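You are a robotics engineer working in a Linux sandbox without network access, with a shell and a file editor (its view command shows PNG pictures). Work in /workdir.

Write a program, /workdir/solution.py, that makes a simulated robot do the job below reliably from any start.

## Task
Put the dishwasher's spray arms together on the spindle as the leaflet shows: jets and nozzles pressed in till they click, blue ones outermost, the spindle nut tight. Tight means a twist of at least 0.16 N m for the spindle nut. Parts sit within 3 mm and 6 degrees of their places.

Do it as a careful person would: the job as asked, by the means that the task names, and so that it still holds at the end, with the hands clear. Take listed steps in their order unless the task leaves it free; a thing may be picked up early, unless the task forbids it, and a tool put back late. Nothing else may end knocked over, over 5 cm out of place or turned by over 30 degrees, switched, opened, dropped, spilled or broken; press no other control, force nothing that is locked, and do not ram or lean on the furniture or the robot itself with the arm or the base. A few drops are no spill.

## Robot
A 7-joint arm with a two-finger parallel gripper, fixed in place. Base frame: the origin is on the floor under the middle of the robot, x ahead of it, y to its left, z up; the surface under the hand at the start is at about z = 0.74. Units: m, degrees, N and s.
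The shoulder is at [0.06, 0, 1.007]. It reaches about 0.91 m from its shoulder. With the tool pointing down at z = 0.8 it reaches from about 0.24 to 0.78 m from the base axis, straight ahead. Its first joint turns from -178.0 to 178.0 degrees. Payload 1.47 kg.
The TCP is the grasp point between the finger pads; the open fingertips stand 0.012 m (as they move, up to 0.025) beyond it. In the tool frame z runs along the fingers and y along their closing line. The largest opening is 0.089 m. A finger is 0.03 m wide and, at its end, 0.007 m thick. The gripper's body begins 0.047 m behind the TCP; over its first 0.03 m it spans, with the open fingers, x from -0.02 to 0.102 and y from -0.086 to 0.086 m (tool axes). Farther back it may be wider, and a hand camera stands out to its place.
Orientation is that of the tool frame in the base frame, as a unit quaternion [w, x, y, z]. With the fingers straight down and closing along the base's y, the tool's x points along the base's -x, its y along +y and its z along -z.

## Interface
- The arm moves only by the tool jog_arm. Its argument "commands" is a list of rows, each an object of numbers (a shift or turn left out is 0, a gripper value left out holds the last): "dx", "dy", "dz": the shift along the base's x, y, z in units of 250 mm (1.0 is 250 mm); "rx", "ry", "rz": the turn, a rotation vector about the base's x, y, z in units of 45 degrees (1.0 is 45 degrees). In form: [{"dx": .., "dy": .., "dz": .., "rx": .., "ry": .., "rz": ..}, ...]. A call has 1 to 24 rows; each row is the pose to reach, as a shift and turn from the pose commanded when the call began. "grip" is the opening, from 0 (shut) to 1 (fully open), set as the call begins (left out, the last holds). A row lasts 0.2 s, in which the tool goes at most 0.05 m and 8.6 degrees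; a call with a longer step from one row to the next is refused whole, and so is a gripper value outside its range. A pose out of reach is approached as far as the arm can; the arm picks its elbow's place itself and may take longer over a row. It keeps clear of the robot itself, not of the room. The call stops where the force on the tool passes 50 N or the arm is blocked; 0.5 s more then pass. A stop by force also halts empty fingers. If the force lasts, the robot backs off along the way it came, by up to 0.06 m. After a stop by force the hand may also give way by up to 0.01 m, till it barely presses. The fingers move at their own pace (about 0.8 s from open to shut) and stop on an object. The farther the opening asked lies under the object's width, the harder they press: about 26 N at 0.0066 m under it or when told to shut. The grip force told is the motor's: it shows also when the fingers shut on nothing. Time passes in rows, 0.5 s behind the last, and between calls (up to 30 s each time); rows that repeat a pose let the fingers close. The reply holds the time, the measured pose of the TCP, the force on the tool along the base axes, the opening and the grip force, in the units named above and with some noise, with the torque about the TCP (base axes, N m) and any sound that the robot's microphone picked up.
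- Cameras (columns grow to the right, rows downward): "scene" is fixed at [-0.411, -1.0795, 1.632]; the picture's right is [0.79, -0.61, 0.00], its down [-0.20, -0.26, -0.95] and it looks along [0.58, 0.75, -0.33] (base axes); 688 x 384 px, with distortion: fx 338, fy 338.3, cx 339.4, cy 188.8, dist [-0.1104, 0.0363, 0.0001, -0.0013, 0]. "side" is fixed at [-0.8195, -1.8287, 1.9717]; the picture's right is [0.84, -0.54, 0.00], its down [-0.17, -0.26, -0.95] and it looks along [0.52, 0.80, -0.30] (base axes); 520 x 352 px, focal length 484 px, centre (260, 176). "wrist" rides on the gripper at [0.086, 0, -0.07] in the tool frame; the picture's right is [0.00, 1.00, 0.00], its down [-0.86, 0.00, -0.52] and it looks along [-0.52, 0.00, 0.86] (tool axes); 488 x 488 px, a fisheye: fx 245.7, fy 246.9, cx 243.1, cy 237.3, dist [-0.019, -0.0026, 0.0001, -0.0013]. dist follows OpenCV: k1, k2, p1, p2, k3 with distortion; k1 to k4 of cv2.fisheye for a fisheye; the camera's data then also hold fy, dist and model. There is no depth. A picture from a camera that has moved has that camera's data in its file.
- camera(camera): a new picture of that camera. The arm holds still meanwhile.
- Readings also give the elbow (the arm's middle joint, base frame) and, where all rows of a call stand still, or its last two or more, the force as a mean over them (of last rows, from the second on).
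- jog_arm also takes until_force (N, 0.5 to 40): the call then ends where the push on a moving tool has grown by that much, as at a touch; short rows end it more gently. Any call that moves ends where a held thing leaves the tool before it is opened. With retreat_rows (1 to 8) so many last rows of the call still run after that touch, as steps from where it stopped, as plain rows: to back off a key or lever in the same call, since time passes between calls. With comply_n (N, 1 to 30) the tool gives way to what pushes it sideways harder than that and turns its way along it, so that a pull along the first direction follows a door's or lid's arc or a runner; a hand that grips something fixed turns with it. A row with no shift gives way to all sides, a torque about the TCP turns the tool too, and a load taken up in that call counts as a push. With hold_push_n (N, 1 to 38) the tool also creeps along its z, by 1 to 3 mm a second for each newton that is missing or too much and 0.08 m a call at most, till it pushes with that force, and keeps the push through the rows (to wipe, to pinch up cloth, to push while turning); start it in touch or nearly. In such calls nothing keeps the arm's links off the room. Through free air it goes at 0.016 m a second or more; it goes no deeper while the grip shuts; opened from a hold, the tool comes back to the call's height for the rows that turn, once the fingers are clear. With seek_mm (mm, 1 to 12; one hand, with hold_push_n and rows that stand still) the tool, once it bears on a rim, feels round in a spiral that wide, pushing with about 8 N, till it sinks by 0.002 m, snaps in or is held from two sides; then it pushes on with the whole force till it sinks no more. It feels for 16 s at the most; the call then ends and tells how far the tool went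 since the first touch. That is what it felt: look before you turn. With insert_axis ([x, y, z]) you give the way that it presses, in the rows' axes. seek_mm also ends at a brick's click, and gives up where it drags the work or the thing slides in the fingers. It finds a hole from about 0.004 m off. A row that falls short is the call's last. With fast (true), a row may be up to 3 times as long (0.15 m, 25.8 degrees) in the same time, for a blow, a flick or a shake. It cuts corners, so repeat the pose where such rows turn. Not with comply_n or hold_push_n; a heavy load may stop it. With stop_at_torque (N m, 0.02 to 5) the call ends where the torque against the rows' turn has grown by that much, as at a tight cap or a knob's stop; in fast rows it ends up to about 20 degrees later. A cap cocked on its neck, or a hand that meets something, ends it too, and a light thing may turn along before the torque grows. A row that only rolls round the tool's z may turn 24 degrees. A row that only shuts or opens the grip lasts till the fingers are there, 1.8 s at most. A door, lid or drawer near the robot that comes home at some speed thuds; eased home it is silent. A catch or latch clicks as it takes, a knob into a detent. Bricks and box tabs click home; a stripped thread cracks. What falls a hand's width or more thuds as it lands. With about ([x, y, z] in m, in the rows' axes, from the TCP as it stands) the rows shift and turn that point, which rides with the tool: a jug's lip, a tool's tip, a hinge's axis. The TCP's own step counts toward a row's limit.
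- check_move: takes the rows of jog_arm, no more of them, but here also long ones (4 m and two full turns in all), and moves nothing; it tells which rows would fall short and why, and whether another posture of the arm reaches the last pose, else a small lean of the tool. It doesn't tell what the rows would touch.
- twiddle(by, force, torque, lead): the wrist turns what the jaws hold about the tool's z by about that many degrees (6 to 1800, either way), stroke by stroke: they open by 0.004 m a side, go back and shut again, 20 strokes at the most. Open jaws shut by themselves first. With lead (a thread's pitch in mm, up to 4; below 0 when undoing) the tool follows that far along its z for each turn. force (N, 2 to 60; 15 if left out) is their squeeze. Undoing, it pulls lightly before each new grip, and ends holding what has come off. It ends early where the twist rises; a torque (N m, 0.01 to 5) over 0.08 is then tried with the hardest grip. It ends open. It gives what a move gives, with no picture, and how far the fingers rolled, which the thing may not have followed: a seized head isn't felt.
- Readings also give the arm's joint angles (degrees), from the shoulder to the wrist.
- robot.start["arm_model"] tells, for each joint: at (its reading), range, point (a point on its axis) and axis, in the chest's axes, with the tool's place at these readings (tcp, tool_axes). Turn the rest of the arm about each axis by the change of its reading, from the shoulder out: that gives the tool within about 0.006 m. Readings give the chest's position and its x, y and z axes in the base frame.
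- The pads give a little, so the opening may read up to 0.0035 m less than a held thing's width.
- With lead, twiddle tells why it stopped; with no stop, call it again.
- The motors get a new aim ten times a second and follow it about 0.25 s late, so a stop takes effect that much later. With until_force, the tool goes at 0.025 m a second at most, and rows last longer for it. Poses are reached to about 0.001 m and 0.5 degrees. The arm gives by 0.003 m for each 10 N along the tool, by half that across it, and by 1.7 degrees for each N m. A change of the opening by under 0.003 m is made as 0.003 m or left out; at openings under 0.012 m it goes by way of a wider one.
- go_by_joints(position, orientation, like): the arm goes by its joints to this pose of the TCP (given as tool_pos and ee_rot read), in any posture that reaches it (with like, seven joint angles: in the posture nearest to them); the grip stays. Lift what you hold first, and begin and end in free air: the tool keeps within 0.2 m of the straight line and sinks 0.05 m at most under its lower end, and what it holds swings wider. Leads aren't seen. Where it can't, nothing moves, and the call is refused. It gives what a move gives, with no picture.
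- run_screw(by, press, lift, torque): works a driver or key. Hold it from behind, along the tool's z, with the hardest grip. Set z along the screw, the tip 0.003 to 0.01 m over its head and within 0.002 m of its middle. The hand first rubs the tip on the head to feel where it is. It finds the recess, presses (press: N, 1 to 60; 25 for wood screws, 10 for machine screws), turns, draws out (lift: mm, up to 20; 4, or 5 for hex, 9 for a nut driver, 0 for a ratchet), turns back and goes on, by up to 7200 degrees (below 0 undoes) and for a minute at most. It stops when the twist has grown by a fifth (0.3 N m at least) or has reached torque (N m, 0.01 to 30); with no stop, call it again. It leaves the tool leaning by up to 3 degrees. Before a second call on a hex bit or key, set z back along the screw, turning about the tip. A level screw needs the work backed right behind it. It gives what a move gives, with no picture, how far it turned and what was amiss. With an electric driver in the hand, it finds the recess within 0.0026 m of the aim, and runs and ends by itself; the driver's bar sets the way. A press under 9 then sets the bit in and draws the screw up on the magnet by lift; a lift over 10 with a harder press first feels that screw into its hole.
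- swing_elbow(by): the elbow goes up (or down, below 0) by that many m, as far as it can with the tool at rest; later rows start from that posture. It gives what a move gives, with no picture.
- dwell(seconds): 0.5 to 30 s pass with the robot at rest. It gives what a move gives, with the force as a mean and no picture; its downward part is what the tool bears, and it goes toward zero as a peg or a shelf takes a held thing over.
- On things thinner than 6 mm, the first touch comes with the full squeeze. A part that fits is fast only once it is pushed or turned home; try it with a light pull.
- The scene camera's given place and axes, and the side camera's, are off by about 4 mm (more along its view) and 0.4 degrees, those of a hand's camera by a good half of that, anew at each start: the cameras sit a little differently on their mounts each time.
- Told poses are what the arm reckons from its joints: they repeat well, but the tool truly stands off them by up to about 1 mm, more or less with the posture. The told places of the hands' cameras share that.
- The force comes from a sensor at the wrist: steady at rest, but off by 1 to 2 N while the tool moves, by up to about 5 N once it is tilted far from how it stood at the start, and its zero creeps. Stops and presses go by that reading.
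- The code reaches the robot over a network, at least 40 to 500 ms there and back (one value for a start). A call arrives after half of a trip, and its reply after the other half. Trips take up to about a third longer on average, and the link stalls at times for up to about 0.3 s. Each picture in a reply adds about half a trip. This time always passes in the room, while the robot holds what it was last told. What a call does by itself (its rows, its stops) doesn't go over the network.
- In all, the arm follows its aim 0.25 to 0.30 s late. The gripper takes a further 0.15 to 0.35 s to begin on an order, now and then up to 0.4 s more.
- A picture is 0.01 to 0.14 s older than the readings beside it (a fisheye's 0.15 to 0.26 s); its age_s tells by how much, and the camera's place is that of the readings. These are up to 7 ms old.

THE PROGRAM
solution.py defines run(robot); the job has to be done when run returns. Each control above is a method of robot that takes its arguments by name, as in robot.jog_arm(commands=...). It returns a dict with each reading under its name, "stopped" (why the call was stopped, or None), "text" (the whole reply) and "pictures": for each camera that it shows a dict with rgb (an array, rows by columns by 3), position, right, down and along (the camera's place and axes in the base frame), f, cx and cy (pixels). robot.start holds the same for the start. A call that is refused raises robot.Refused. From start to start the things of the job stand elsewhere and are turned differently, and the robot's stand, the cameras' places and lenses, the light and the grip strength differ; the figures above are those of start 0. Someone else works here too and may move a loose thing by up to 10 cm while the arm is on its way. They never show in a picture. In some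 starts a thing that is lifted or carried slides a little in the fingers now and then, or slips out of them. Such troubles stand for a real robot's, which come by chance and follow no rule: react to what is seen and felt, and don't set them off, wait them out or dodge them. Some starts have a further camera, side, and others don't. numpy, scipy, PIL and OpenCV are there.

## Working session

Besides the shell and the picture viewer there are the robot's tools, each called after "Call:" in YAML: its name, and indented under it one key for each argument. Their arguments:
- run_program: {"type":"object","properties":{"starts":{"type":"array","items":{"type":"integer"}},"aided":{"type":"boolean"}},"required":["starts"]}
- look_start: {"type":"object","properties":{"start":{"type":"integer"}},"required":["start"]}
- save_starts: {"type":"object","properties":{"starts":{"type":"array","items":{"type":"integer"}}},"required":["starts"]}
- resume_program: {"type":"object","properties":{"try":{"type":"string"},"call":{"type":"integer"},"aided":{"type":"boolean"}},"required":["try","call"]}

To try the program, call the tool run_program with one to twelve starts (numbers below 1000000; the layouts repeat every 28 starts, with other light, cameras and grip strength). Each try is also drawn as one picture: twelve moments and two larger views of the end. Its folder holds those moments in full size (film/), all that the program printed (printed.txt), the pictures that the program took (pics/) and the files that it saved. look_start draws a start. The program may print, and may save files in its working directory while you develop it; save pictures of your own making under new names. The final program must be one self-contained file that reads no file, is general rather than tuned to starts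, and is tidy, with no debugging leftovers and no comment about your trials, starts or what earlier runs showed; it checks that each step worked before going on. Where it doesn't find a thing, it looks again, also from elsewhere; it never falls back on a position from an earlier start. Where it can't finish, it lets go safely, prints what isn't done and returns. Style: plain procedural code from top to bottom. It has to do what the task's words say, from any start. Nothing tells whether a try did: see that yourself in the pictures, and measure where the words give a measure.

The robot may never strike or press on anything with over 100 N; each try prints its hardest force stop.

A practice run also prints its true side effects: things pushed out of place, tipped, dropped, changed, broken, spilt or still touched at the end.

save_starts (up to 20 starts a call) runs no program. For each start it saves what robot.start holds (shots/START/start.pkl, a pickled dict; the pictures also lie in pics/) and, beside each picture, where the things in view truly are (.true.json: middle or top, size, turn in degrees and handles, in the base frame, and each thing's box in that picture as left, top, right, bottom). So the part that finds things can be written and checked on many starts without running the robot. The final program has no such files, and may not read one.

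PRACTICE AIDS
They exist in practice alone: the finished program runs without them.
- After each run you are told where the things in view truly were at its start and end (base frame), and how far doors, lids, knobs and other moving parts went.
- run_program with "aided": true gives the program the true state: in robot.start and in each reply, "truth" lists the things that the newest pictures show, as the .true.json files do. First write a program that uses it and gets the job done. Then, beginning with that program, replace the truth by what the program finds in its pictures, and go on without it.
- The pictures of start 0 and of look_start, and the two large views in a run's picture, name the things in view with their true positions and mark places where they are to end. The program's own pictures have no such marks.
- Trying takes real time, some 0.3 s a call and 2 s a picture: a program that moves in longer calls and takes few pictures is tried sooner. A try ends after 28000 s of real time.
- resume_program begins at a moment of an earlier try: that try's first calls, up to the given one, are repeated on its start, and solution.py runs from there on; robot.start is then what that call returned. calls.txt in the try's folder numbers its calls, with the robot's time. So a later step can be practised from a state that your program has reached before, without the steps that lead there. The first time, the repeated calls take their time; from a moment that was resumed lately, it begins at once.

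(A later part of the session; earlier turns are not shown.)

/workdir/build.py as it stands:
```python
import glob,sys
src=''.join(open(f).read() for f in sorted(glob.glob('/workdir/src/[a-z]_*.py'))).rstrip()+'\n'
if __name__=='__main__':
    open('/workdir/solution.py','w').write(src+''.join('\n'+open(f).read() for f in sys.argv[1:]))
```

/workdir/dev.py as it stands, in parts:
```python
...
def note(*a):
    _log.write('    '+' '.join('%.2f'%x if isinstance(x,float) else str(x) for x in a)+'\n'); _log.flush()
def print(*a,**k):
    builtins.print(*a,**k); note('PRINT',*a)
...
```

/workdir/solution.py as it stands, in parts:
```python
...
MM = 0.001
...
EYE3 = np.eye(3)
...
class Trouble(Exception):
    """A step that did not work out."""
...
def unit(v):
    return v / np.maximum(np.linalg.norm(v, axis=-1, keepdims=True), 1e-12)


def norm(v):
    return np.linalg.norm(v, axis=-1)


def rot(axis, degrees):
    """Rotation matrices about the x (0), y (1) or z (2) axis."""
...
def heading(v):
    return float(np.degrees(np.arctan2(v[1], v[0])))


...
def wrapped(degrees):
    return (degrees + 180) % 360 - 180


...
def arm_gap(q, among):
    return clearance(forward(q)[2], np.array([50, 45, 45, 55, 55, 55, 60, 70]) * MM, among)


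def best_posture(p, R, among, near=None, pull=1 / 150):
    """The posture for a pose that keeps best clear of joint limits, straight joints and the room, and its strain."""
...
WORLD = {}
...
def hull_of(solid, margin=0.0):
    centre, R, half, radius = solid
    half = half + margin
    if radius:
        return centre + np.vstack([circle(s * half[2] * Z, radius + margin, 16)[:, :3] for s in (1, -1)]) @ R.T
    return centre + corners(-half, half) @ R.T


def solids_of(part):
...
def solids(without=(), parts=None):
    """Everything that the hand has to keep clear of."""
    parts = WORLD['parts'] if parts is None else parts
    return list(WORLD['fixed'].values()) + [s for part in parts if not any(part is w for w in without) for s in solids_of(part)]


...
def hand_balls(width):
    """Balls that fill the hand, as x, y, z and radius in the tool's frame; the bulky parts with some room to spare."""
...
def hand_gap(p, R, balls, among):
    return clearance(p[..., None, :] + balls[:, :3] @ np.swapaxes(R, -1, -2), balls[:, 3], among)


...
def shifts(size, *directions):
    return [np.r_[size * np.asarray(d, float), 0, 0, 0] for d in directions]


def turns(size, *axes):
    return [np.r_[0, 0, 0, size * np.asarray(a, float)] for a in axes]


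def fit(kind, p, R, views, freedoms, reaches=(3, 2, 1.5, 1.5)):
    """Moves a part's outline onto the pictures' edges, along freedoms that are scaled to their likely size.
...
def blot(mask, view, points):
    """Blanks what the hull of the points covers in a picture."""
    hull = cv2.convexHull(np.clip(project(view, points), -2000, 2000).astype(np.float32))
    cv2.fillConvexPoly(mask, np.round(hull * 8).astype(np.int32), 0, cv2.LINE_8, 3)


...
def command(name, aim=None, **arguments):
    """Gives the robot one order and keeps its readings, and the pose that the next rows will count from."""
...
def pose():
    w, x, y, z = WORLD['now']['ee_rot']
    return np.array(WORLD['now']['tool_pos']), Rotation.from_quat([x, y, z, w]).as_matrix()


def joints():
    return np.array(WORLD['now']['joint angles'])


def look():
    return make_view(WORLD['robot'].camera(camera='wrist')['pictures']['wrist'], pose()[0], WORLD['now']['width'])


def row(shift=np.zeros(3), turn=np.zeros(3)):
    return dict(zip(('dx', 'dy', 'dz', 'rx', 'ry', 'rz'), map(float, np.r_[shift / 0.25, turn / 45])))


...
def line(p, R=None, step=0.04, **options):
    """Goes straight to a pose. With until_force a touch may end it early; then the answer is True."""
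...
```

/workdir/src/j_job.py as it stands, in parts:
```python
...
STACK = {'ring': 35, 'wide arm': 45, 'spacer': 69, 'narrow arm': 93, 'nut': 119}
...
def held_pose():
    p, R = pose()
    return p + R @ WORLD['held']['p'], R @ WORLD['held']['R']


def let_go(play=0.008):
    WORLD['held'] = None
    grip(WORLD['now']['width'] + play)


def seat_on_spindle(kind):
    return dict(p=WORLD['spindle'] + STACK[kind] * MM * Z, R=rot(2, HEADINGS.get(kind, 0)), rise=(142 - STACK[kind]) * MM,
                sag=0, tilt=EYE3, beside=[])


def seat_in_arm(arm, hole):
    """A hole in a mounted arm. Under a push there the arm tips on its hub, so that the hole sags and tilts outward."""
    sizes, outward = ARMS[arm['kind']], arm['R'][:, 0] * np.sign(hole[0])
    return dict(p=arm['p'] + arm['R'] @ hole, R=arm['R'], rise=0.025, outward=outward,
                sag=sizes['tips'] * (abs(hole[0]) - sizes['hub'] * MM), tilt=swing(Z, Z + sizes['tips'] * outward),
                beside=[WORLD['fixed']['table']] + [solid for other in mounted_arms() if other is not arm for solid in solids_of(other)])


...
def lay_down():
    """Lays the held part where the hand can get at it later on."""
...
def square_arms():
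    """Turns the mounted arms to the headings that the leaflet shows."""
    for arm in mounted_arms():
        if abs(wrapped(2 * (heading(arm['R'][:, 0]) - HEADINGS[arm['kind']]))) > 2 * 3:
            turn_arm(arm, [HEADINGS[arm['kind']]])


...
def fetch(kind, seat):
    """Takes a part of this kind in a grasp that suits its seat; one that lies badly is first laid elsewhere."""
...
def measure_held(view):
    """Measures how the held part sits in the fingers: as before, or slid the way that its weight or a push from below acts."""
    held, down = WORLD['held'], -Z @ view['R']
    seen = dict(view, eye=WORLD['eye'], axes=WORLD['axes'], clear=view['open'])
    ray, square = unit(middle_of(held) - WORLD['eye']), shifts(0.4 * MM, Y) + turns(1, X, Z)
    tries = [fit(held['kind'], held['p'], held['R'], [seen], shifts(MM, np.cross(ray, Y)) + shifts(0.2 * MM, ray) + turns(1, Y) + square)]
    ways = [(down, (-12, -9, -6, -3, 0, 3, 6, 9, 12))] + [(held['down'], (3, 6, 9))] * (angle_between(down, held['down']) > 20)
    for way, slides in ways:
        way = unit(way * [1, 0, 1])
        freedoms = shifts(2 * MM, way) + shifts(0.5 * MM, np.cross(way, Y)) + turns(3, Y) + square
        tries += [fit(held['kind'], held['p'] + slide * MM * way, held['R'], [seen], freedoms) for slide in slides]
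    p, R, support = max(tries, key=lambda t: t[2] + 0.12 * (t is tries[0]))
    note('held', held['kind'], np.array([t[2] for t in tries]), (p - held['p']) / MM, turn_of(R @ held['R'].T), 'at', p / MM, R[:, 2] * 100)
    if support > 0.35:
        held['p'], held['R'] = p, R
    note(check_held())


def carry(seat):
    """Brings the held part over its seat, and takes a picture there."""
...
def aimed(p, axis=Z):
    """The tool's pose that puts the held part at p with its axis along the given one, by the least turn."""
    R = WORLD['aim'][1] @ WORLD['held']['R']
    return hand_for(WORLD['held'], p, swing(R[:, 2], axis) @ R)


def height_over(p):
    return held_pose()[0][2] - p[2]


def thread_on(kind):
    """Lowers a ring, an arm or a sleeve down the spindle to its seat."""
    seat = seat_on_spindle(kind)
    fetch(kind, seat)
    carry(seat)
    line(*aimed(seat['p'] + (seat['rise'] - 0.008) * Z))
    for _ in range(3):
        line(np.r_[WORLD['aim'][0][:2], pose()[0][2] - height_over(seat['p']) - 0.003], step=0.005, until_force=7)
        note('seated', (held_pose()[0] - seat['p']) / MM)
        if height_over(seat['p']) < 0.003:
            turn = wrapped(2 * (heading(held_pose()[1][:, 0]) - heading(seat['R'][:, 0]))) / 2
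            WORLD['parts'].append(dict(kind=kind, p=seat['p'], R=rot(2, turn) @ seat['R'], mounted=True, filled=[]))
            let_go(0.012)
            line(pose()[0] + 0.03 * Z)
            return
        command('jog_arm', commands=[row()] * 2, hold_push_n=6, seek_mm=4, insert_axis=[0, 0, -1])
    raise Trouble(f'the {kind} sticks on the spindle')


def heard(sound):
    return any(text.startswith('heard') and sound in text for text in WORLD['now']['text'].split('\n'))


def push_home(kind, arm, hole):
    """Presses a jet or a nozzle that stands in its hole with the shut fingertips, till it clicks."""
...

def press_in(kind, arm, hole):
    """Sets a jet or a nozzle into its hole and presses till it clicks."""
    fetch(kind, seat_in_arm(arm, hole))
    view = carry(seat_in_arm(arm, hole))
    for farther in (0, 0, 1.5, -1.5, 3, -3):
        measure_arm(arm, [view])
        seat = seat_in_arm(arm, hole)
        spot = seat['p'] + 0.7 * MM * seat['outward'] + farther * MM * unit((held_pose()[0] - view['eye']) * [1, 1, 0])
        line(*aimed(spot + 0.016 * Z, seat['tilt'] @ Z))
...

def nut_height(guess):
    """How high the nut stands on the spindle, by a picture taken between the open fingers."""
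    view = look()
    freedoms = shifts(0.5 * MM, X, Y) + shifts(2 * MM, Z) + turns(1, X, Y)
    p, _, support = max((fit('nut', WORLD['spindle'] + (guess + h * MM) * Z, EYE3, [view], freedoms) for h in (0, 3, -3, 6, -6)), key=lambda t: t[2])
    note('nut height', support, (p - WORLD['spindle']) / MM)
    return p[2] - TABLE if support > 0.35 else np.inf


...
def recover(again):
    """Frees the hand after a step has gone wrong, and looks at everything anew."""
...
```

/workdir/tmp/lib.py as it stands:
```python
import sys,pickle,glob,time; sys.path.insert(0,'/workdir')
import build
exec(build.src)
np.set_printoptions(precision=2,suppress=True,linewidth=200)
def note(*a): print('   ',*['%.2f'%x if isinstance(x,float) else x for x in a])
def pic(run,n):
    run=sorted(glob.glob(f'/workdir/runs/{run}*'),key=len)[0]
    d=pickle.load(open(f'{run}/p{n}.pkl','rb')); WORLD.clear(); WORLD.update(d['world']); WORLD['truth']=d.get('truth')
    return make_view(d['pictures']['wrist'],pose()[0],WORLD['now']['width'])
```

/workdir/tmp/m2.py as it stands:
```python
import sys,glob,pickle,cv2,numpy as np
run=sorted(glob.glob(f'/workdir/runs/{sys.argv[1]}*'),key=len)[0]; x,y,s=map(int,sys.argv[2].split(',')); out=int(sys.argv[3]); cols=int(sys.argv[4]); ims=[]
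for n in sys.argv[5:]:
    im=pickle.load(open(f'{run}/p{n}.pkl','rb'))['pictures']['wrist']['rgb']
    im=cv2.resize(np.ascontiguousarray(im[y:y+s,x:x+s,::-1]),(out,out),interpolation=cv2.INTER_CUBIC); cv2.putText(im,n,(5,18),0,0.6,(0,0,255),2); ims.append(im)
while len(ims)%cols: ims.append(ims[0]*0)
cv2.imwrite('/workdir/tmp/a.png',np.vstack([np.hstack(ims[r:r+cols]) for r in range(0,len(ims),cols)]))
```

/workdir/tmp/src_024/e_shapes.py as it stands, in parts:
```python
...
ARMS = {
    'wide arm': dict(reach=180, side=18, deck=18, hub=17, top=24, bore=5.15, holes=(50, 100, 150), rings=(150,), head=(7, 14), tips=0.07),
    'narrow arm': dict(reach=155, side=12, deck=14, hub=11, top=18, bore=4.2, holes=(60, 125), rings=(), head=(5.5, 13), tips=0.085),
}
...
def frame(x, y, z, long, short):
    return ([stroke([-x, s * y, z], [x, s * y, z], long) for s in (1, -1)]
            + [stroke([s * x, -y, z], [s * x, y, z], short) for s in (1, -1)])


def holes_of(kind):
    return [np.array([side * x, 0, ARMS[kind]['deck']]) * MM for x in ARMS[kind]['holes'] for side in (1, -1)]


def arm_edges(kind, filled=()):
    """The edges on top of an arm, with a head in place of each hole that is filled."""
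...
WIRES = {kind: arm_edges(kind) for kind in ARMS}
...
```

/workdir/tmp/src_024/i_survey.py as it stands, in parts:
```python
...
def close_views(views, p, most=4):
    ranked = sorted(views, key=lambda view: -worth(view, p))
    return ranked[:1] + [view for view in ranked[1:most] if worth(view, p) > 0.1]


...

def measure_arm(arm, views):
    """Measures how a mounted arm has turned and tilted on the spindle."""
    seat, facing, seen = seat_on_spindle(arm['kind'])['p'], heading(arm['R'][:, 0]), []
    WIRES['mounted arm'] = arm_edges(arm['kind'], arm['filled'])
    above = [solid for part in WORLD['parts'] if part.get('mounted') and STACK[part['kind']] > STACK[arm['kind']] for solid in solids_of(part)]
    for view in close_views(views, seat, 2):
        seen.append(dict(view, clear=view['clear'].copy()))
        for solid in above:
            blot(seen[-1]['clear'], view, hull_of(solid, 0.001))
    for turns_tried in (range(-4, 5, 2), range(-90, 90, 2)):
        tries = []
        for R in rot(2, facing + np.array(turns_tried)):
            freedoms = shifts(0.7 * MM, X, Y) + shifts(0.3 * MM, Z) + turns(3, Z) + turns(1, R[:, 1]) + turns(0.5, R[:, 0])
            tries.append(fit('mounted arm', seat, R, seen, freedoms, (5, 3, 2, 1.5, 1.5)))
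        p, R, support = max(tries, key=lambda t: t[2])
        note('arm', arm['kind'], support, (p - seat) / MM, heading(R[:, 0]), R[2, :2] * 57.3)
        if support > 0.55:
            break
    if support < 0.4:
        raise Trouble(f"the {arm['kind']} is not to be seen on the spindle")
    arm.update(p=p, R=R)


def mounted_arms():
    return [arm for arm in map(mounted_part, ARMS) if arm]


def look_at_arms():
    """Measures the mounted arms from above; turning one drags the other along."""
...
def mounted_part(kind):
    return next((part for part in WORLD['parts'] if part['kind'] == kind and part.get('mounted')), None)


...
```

```bash
cd /workdir && cat > tmp/t43.py <<'E'
exec(open('/workdir/tmp/lib.py').read())
def check_held(): return ''
for a in sys.argv[1:]:
    r,n=a.split(':'); v=pic(r,int(n)); print(a); measure_held(v)
E
python3 tmp/t43.py 023_start10:34 023_start0:647 024_start16:149 023_start6:34 023_start8:53 024_start10:113 024_start10:125 023_start10:239 023_start4:84 023_start10:54; python3 tmp/m2.py 023_start10 170,190,150 450 2 34; grep -h "held ring\|held spacer\|held nut" runs/023*/log.txt | cut -c1-60
```

```text
023_start10:34
    held ring [0.5  0.38 0.43 0.48 0.66 0.67 0.66 0.73 0.71 0.71] [-5.61 -0.15  6.63] [0.05 0.4  0.04] at [-20.09  -0.15  32.76] [ 61.05   0.1  -79.2 ]
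    
023_start0:647
    held nozzle [0.76 0.31 0.59 0.76 0.8  0.88 0.97 0.93 0.38 0.38] [-2.75 -0.04  2.22] [0.24 0.   0.27] at [-12.83   1.46  23.07] [   0.46 -100.     -0.42]
    
024_start16:149
    held nozzle [0.66 0.26 0.26 0.5  0.63 0.73 0.75 0.79 0.44 0.37] [-2.12  0.07  3.02] [ 0.13 -1.19 -0.28] at [-6.6   0.07 26.87] [-90.03   0.54 -43.53]
    
023_start6:34
    held ring [0.62 0.38 0.48 0.74 0.76 0.76 0.78 0.63 0.63 0.61] [-1.4  -0.08  0.86] [-0.06  0.27 -0.04] at [-15.41  -0.08  26.21] [ 61.29  -0.12 -79.02]
    
023_start8:53
    held narrow arm [0.61 0.11 0.15 0.23 0.34 0.78 0.77 0.39 0.29 0.25] [-0.66  0.01  1.6 ] [-0.13 -0.16  0.15] at [-0.75  0.01 27.63] [   0.46   -0.23 -100.  ]
    
024_start10:113
    held wide arm [0.3  0.21 0.17 0.18 0.27 0.47 0.52 0.88 0.88 0.89] [-5.26  0.01  7.15] [-0.12  0.15 -0.02] at [-16.79  -0.03  34.03] [ 61.21  -0.32 -79.08]
    
024_start10:125
    held wide arm [0.3  0.19 0.21 0.28 0.29 0.36 0.48 0.89 0.89 0.9 ] [-5.26  0.55  7.18] [0.55 0.03 0.62] at [-16.83  -0.05  34.08] [ 61.42  -0.26 -78.92]
    
023_start10:239
    held blue jet [0.26 0.25 0.3  0.43 0.48 0.35 0.4  0.37 0.31 0.33 0.7  0.69 0.29] [ 0.36 -0.18  4.76] [-0.04  3.5  -0.39] at [-16.43  -0.18  25.25] [ 98.92  -0.69 -14.62]
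    
023_start4:84
    held wide arm [0.51 0.16 0.13 0.22 0.51 0.85 0.85 0.85 0.85 0.3 ] [-1.56 -0.01  2.87] [-0.12 -0.66  0.06] at [ 4.37 -0.01 38.18] [ 43.03  -0.14 -90.27]
    
023_start10:54
    held narrow arm [0.43 0.14 0.13 0.2  0.31 0.75 0.83 0.81 0.45 0.28] [-0.23 -0.02  4.09] [-0.04  0.44  0.03] at [-0.62 -0.02 30.43] [  -0.94   -0.08 -100.  ]
    
    held ring [ 0.68  0.58  0.24  0.04  0.05 -0.02  0.15] [-
    held nut [0.42 0.25 0.19 0.1  0.02 0.09 0.08] [-0.02  0.
    held spacer [0.45 0.22 0.18 0.15 0.15 0.11 0.15] [-0.03 
    held nut [0.51 0.23 0.17 0.13 0.15 0.12 0.13] [-0.14 -0.
    held ring [0.65 0.55 0.21 0.02 0.07 0.05 0.04] [-0.05 -0
    held ring [ 0.5   0.08  0.2   0.02  0.04 -0.01  0.01] [-
    held spacer [0.68 0.13 0.11 0.09 0.14 0.04 0.15] [-0.04 
    held nut [0.46 0.18 0.13 0.25 0.1  0.13 0.14] [-0.27 -0.
    held ring [0.7  0.66 0.57 0.07 0.08 0.07 0.08] [ 0.03 -0
    held spacer [0.53 0.25 0.25 0.21 0.15 0.21 0.13] [ 0.   
    held nut [0.67 0.26 0.23 0.28 0.12 0.12 0.15] [-0.12  0.
    held ring [0.72 0.44 0.34 0.03 0.12 0.12 0.06] [-0.12 -0
    held spacer [0.51 0.25 0.23 0.23 0.05 0.1  0.16] [-0.15 
    held nut [ 0.69  0.31  0.1   0.12  0.03  0.03 -0.03] [-0
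    held nut [0.73 0.21 0.3  0.13 0.16 0.09 0.21] [ 0.13 -0.
    held ring [ 0.7   0.48  0.18  0.01  0.06 -0.01  0.13] [-
    held ring [ 0.63  0.47  0.13 -0.04  0.12  0.06  0.11] [-
    held spacer [0.44 0.13 0.09 0.09 0.1  0.12 0.06] [-0.26 
    held nut [0.62 0.14 0.21 0.1  0.1  0.05 0.12] [-0.   -0.
    held ring [0.7  0.63 0.23 0.03 0.04 0.06 0.02] [-0.15 -0
    held nut [0.51 0.14 0.27 0.12 0.07 0.06 0.09] [ 0.13 -0.
    held spacer [0.62 0.22 0.19 0.18 0.12 0.12 0.14] [0.01 0
    held nut [0.57 0.28 0.28 0.28 0.14 0.13 0.25] [-0.06  0.
    held ring [ 0.62  0.62  0.14 -0.01  0.06 -0.01 -0.01] [-
    held nut [0.51 0.1  0.23 0.06 0.02 0.02 0.  ] [ 0.1  -0.
    held spacer [0.43 0.18 0.25 0.21 0.13 0.14 0.1 ] [-0.31 
    held ring [0.71 0.6  0.23 0.04 0.08 0.07 0.11] [-0.13 -0
    held spacer [0.48 0.19 0.2  0.18 0.05 0.07 0.08] [-0.31 
    held nut [0.64 0.1  0.19 0.12 0.04 0.04 0.09] [-0.   -0.
    held ring [0.7  0.58 0.33 0.05 0.08 0.04 0.06] [-0.24 -0
    held ring [ 0.75  0.6   0.29  0.02  0.08 -0.01  0.14] [-
    held spacer [0.59 0.27 0.26 0.22 0.14 0.15 0.08] [-0.14 
    held nut [0.6  0.33 0.27 0.23 0.1  0.12 0.18] [-0.01 -0.
    held nut [0.52 0.29 0.24 0.32 0.14 0.12 0.18] [-0.24  0.
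```

View /workdir/tmp/a.png

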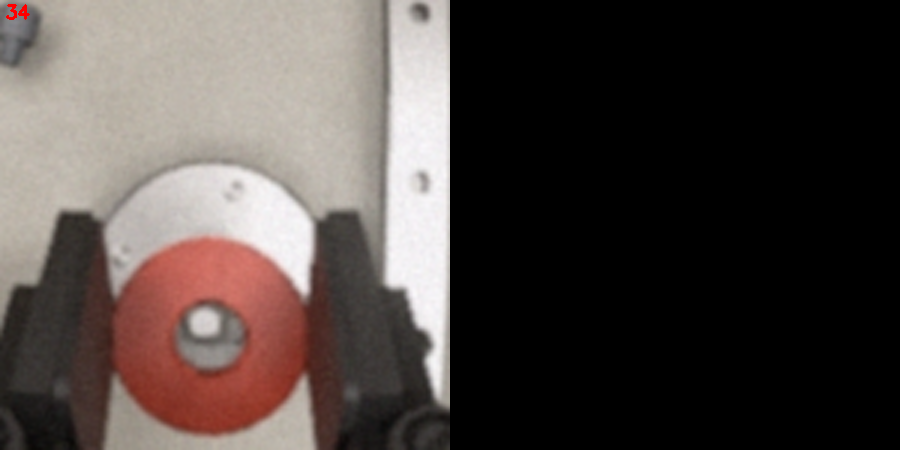

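```bash
cd /workdir && python3 - <<'E'
p='src/j_job.py'; s=open(p).read()
old=s[s.index("    ways = [(down, (-12"):s.index("    note('held'")]
new='''    for way, slides in ((down, (0, 3, 6, 9)), (held['down'], (3, 6, 9)), (held['R'][:, 2], (3, 6, 9, 12))):
        way = unit(way * [1, 0, 1])
        freedoms = shifts(2 * MM, way) + shifts(0.5 * MM, np.cross(way, Y)) + turns(3, Y) + square
        tries += [fit(held['kind'], held['p'] + slide * MM * way, held['R'], [seen], freedoms) for slide in slides]
    p, R, support = max(tries, key=lambda t: t[2] - (t is not tries[0]) * (0.1 + norm(t[0] - held['p']) / 0.04))
'''
s=s.replace(old,new)

old=s[s.index("def thread_on(kind):"):s.index("def heard(sound):")]
new='''def thread_on(kind):
    """Lowers a ring, an arm or a sleeve down the spindle till it bears on its seat."""
    seat = seat_on_spindle(kind)
    fetch(kind, seat)
    carry(seat)
    line(*aimed(seat['p'] + (seat['rise'] - 0.008) * Z))
    for _ in range(4):
        line(np.r_[WORLD['aim'][0][:2], pose()[0][2] - height_over(seat['p']) - 0.008], step=0.005, until_force=7)
        note('seated', (held_pose()[0] - seat['p']) / MM)
        if height_over(seat['p']) < 0.012:
            turn = wrapped(2 * (heading(held_pose()[1][:, 0]) - heading(seat['R'][:, 0]))) / 2
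            WORLD['parts'].append(dict(kind=kind, p=seat['p'], R=rot(2, turn) @ seat['R'], mounted=True, filled=[]))
            let_go(0.012)
            line(pose()[0] + 0.03 * Z)
            return
        command('jog_arm', commands=[row()] * 2, hold_push_n=6, seek_mm=4, insert_axis=[0, 0, -1])
    raise Trouble(f'the {kind} sticks on the spindle')


'''
s=s.replace(old,new)

old=s[s.index("def press_in(kind, arm, hole):"):s.index("def nut_height")]
new='''def miss_of(arm, hole, view):
    """Where the tip of a held jet or nozzle that bears on the arm's top is, from its hole: in the base frame."""
    measure_held(view)
    p, R = arm_pose(arm, [view], seat_in_arm(arm, hole)['tilt'])
    at, turn = held_pose()
    tip = at - 0.010 * turn[:, 2]
    ray, miss = tip - view['eye'], tip - p - R @ hole
    note('tip', miss @ R / MM)
    return miss - ray * (miss @ R[:, 2]) / (ray @ R[:, 2])


'''+old
s=s.replace(s[s.index("def press_in(kind, arm, hole):"):s.index("def nut_height")],new)
open(p,'w').write(s)

p='src/i_survey.py'; s=open(p).read()
old=s[s.index("def measure_arm(arm, views):"):s.index("def mounted_arms():")]
new='''def arm_pose(arm, views, tilt=EYE3):
    """Measures how a mounted arm has turned on the spindle, and how it tilts."""
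    seat, facing, seen = seat_on_spindle(arm['kind'])['p'], heading(arm['R'][:, 0]), []
    lifted = seat + norm(tilt[:2, 2]) * ARMS[arm['kind']]['hub'] * MM * Z
    WIRES['mounted arm'] = arm_edges(arm['kind'], arm['filled'])
    above = [solid for part in WORLD['parts'] if part.get('mounted') and STACK[part['kind']] > STACK[arm['kind']] for solid in solids_of(part)]
    for view in close_views(views, seat, 2):
        seen.append(dict(view, clear=view['clear'].copy()))
        for solid in above:
            blot(seen[-1]['clear'], view, hull_of(solid, 0.001))
    for turns_tried in (range(-4, 5, 2), range(-90, 90, 2)):
        tries = []
        for R in rot(2, np.array(turns_tried)) @ tilt @ rot(2, facing):
            freedoms = shifts(0.7 * MM, X, Y) + shifts(0.3 * MM, Z) + turns(3, Z) + turns(1, R[:, 1]) + turns(0.5 if tilt is EYE3 else 1.5, R[:, 0])
            tries.append(fit('mounted arm', lifted, R, seen, freedoms, (5, 3, 2, 1.5, 1.5)))
        p, R, support = max(tries, key=lambda t: t[2])
        note('arm', arm['kind'], support, (p - seat) / MM, heading(R[:, 0]), R[2, :2] * 57.3)
        if support > 0.55:
            break
    if support < 0.4:
        raise Trouble(f"the {arm['kind']} is not to be seen on the spindle")
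    return p, R


def measure_arm(arm, views):
    arm['p'], arm['R'] = arm_pose(arm, views)


'''
s=s.replace(old,new); open(p,'w').write(s)
p='src/e_shapes.py'; s=open(p).read(); s=s.replace("tips=0.085","tips=0.097"); open(p,'w').write(s)
E
cat > exp.py <<'E'
def push_down(shift=np.zeros(3),n=5,**o):
    k=int(norm(shift)/0.0007)+1
    command('jog_arm', commands=[row(shift*i/k) for i in [*range(1,k+1),k,k]], hold_push_n=n, insert_axis=[0,0,-1],**o)
def trials(hole,count,rng,out):
    arm=mounted_part('narrow arm'); kind='nozzle'
    fetch(kind, seat_in_arm(arm, hole)); view=carry(seat_in_arm(arm, hole))
    for i in range(count):
        measure_arm(arm,[view]); seat=seat_in_arm(arm,hole); o=seat['outward']; t=np.cross(Z,o)
        lead=rng.choice([-4,-4,4,4,0]); share=rng.choice([0.3,1]); f=rng.choice([3,6])
        if lead==0: share=0
        spot=seat['p']+lead*o*MM; axis=unit(Z+share*0.097*o)
        H=lambda: (height_over(spot - seat['sag'] * Z)+0.097*(held_pose()[0]-seat['p'])@o) / MM
        rec=dict(hole=hole[0],lead=lead,share=share,f=f,seat=seat['p'],o=o,sag=seat['sag'],held=dict(WORLD['held']),A=_n[0],head=heading(arm['R'][:,0]),toolz=pose()[1][:,2])
        p,R=aimed(spot+(0.002-seat['sag'])*Z,axis)
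        if hand_gap(p,R,hand_balls(0.015),[WORLD['fixed']['table']])<0.002 or arm_gap(best_posture(p,R,solids(),joints(),1/10)[0],solids())<0.01:
            note('LOW'); line(pose()[0]+0.02*Z); lay_down(); return False
        line(*aimed(spot+0.016*Z,axis))
        if lead==0:
            line(WORLD['aim'][0]-0.004*Z,step=0.002,until_force=8)
            line(WORLD['aim'][0]-0.007*Z,step=0.0004,until_force=8)
            line(WORLD['aim'][0]-(0.013+seat['sag'])*Z,step=0.002,until_force=8)
        else: line(WORLD['aim'][0] - (0.024 + seat['sag']) * Z, step=0.003, until_force=int(f))
        snap=heard('snap'); miss=miss_of(arm,hole,look()); rec.update(C=_n[0],pC=held_pose(),hC=H(),missC=np.array([miss@o,miss@t])/MM)
        if lead and not snap and abs(miss@t)<0.003:
            push_down(); rec.update(h0=H())
            push_down(-(miss@o)*o); snap=heard('snap'); miss=miss_of(arm,hole,look())
            rec.update(D=_n[0],pD=held_pose(),hD=H(),missD=np.array([miss@o,miss@t])/MM,FD=WORLD['now']['wrist_force'])
            if rec['hD']>rec['h0']-3 and not snap:
                command('jog_arm', commands=[row()] * 2, hold_push_n=8, seek_mm=3, insert_axis=[0, 0, -1]); snap=heard('snap')
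                rec.update(text=WORLD['now']['text']); miss=miss_of(arm,hole,look()); rec.update(E=_n[0],pE=held_pose(),hE=H(),missE=np.array([miss@o,miss@t])/MM)
        h=rec.get('hE',rec.get('hD',rec['hC']))
        note('TRIAL',hole[0],lead,share,f,rec['missC'],*[rec.get(k,'-') for k in ('hC','h0','hD','hE')],snap)
        out.append(rec); pickle.dump(out,open('trials.pkl','wb'))
        if snap: break
        if i>=count-4 and h<7:
            line(WORLD['aim'][0] - 0.04 * Z, step=0.002, until_force=19); snap=heard('snap'); note('PUSH',snap,H()); break
        line(pose()[0] + (seat['sag'] + 0.014+(10-h)*MM) * Z)
        view=look(); measure_held(view)
    else:
        line(pose()[0]+0.02*Z); lay_down(); return True
    line(*aimed(seat['p']),step=0.005); let_go(); line(WORLD['aim'][0]+0.03*Z)
    if snap: arm['filled'].append(hole)
    else: push_home(kind,arm,hole)
    return True
def steps(): return [('ring',None,None),('wide arm',None,None),('spacer',None,None),('narrow arm',None,None)]
def clear_the_way(): pass
_run0=_run
def _run(robot):
    import os
    _run0(robot); rng=np.random.default_rng(int(os.getcwd().split('start')[1])); out=[]
    for hole in holes_of('narrow arm')[2:]:
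        for count in (14,7):
            try:
                look_at_arms(); square_arms()
                if trials(hole,count,rng,out): break
            except Trouble as t:
                print(t); recover(0); break
E
python3 build.py dev.py exp.py && python3 -c "import ast;ast.parse(open('solution.py').read())" && python3 tmp/t43.py 023_start10:34 023_start2:370 024_start10:113
```

```text
023_start10:34
    held ring [0.5  0.67 0.66 0.73 0.71 0.66 0.74 0.74 0.66 0.67 0.44 0.39] [-1.94 -0.1   1.8 ] [-0.12  1.11 -0.09] at [-16.41  -0.1   27.93] [ 60.07  -0.26 -79.95]
    
023_start2:370
    held nozzle [0.32 0.33 0.23 0.31 0.57 0.24 0.33 0.57 0.21 0.25 0.35 0.76] [11.58  0.3   0.62] [-0.    3.5  -0.22] at [-4.56  0.07 19.32] [99.95  0.38 -3.28]
    
024_start10:113
    held wide arm [0.3  0.47 0.52 0.88 0.88 0.52 0.88 0.88 0.25 0.18 0.17 0.2 ] [-5.2   0.02  7.05] [-0.12  0.11 -0.04] at [-16.72  -0.03  33.93] [ 61.27  -0.34 -79.03]
    
```

```bash
cd /workdir && sed -i '/^def clear_the_way/d' exp.py && python3 build.py dev.py exp.py
```

```text
(no output)
```

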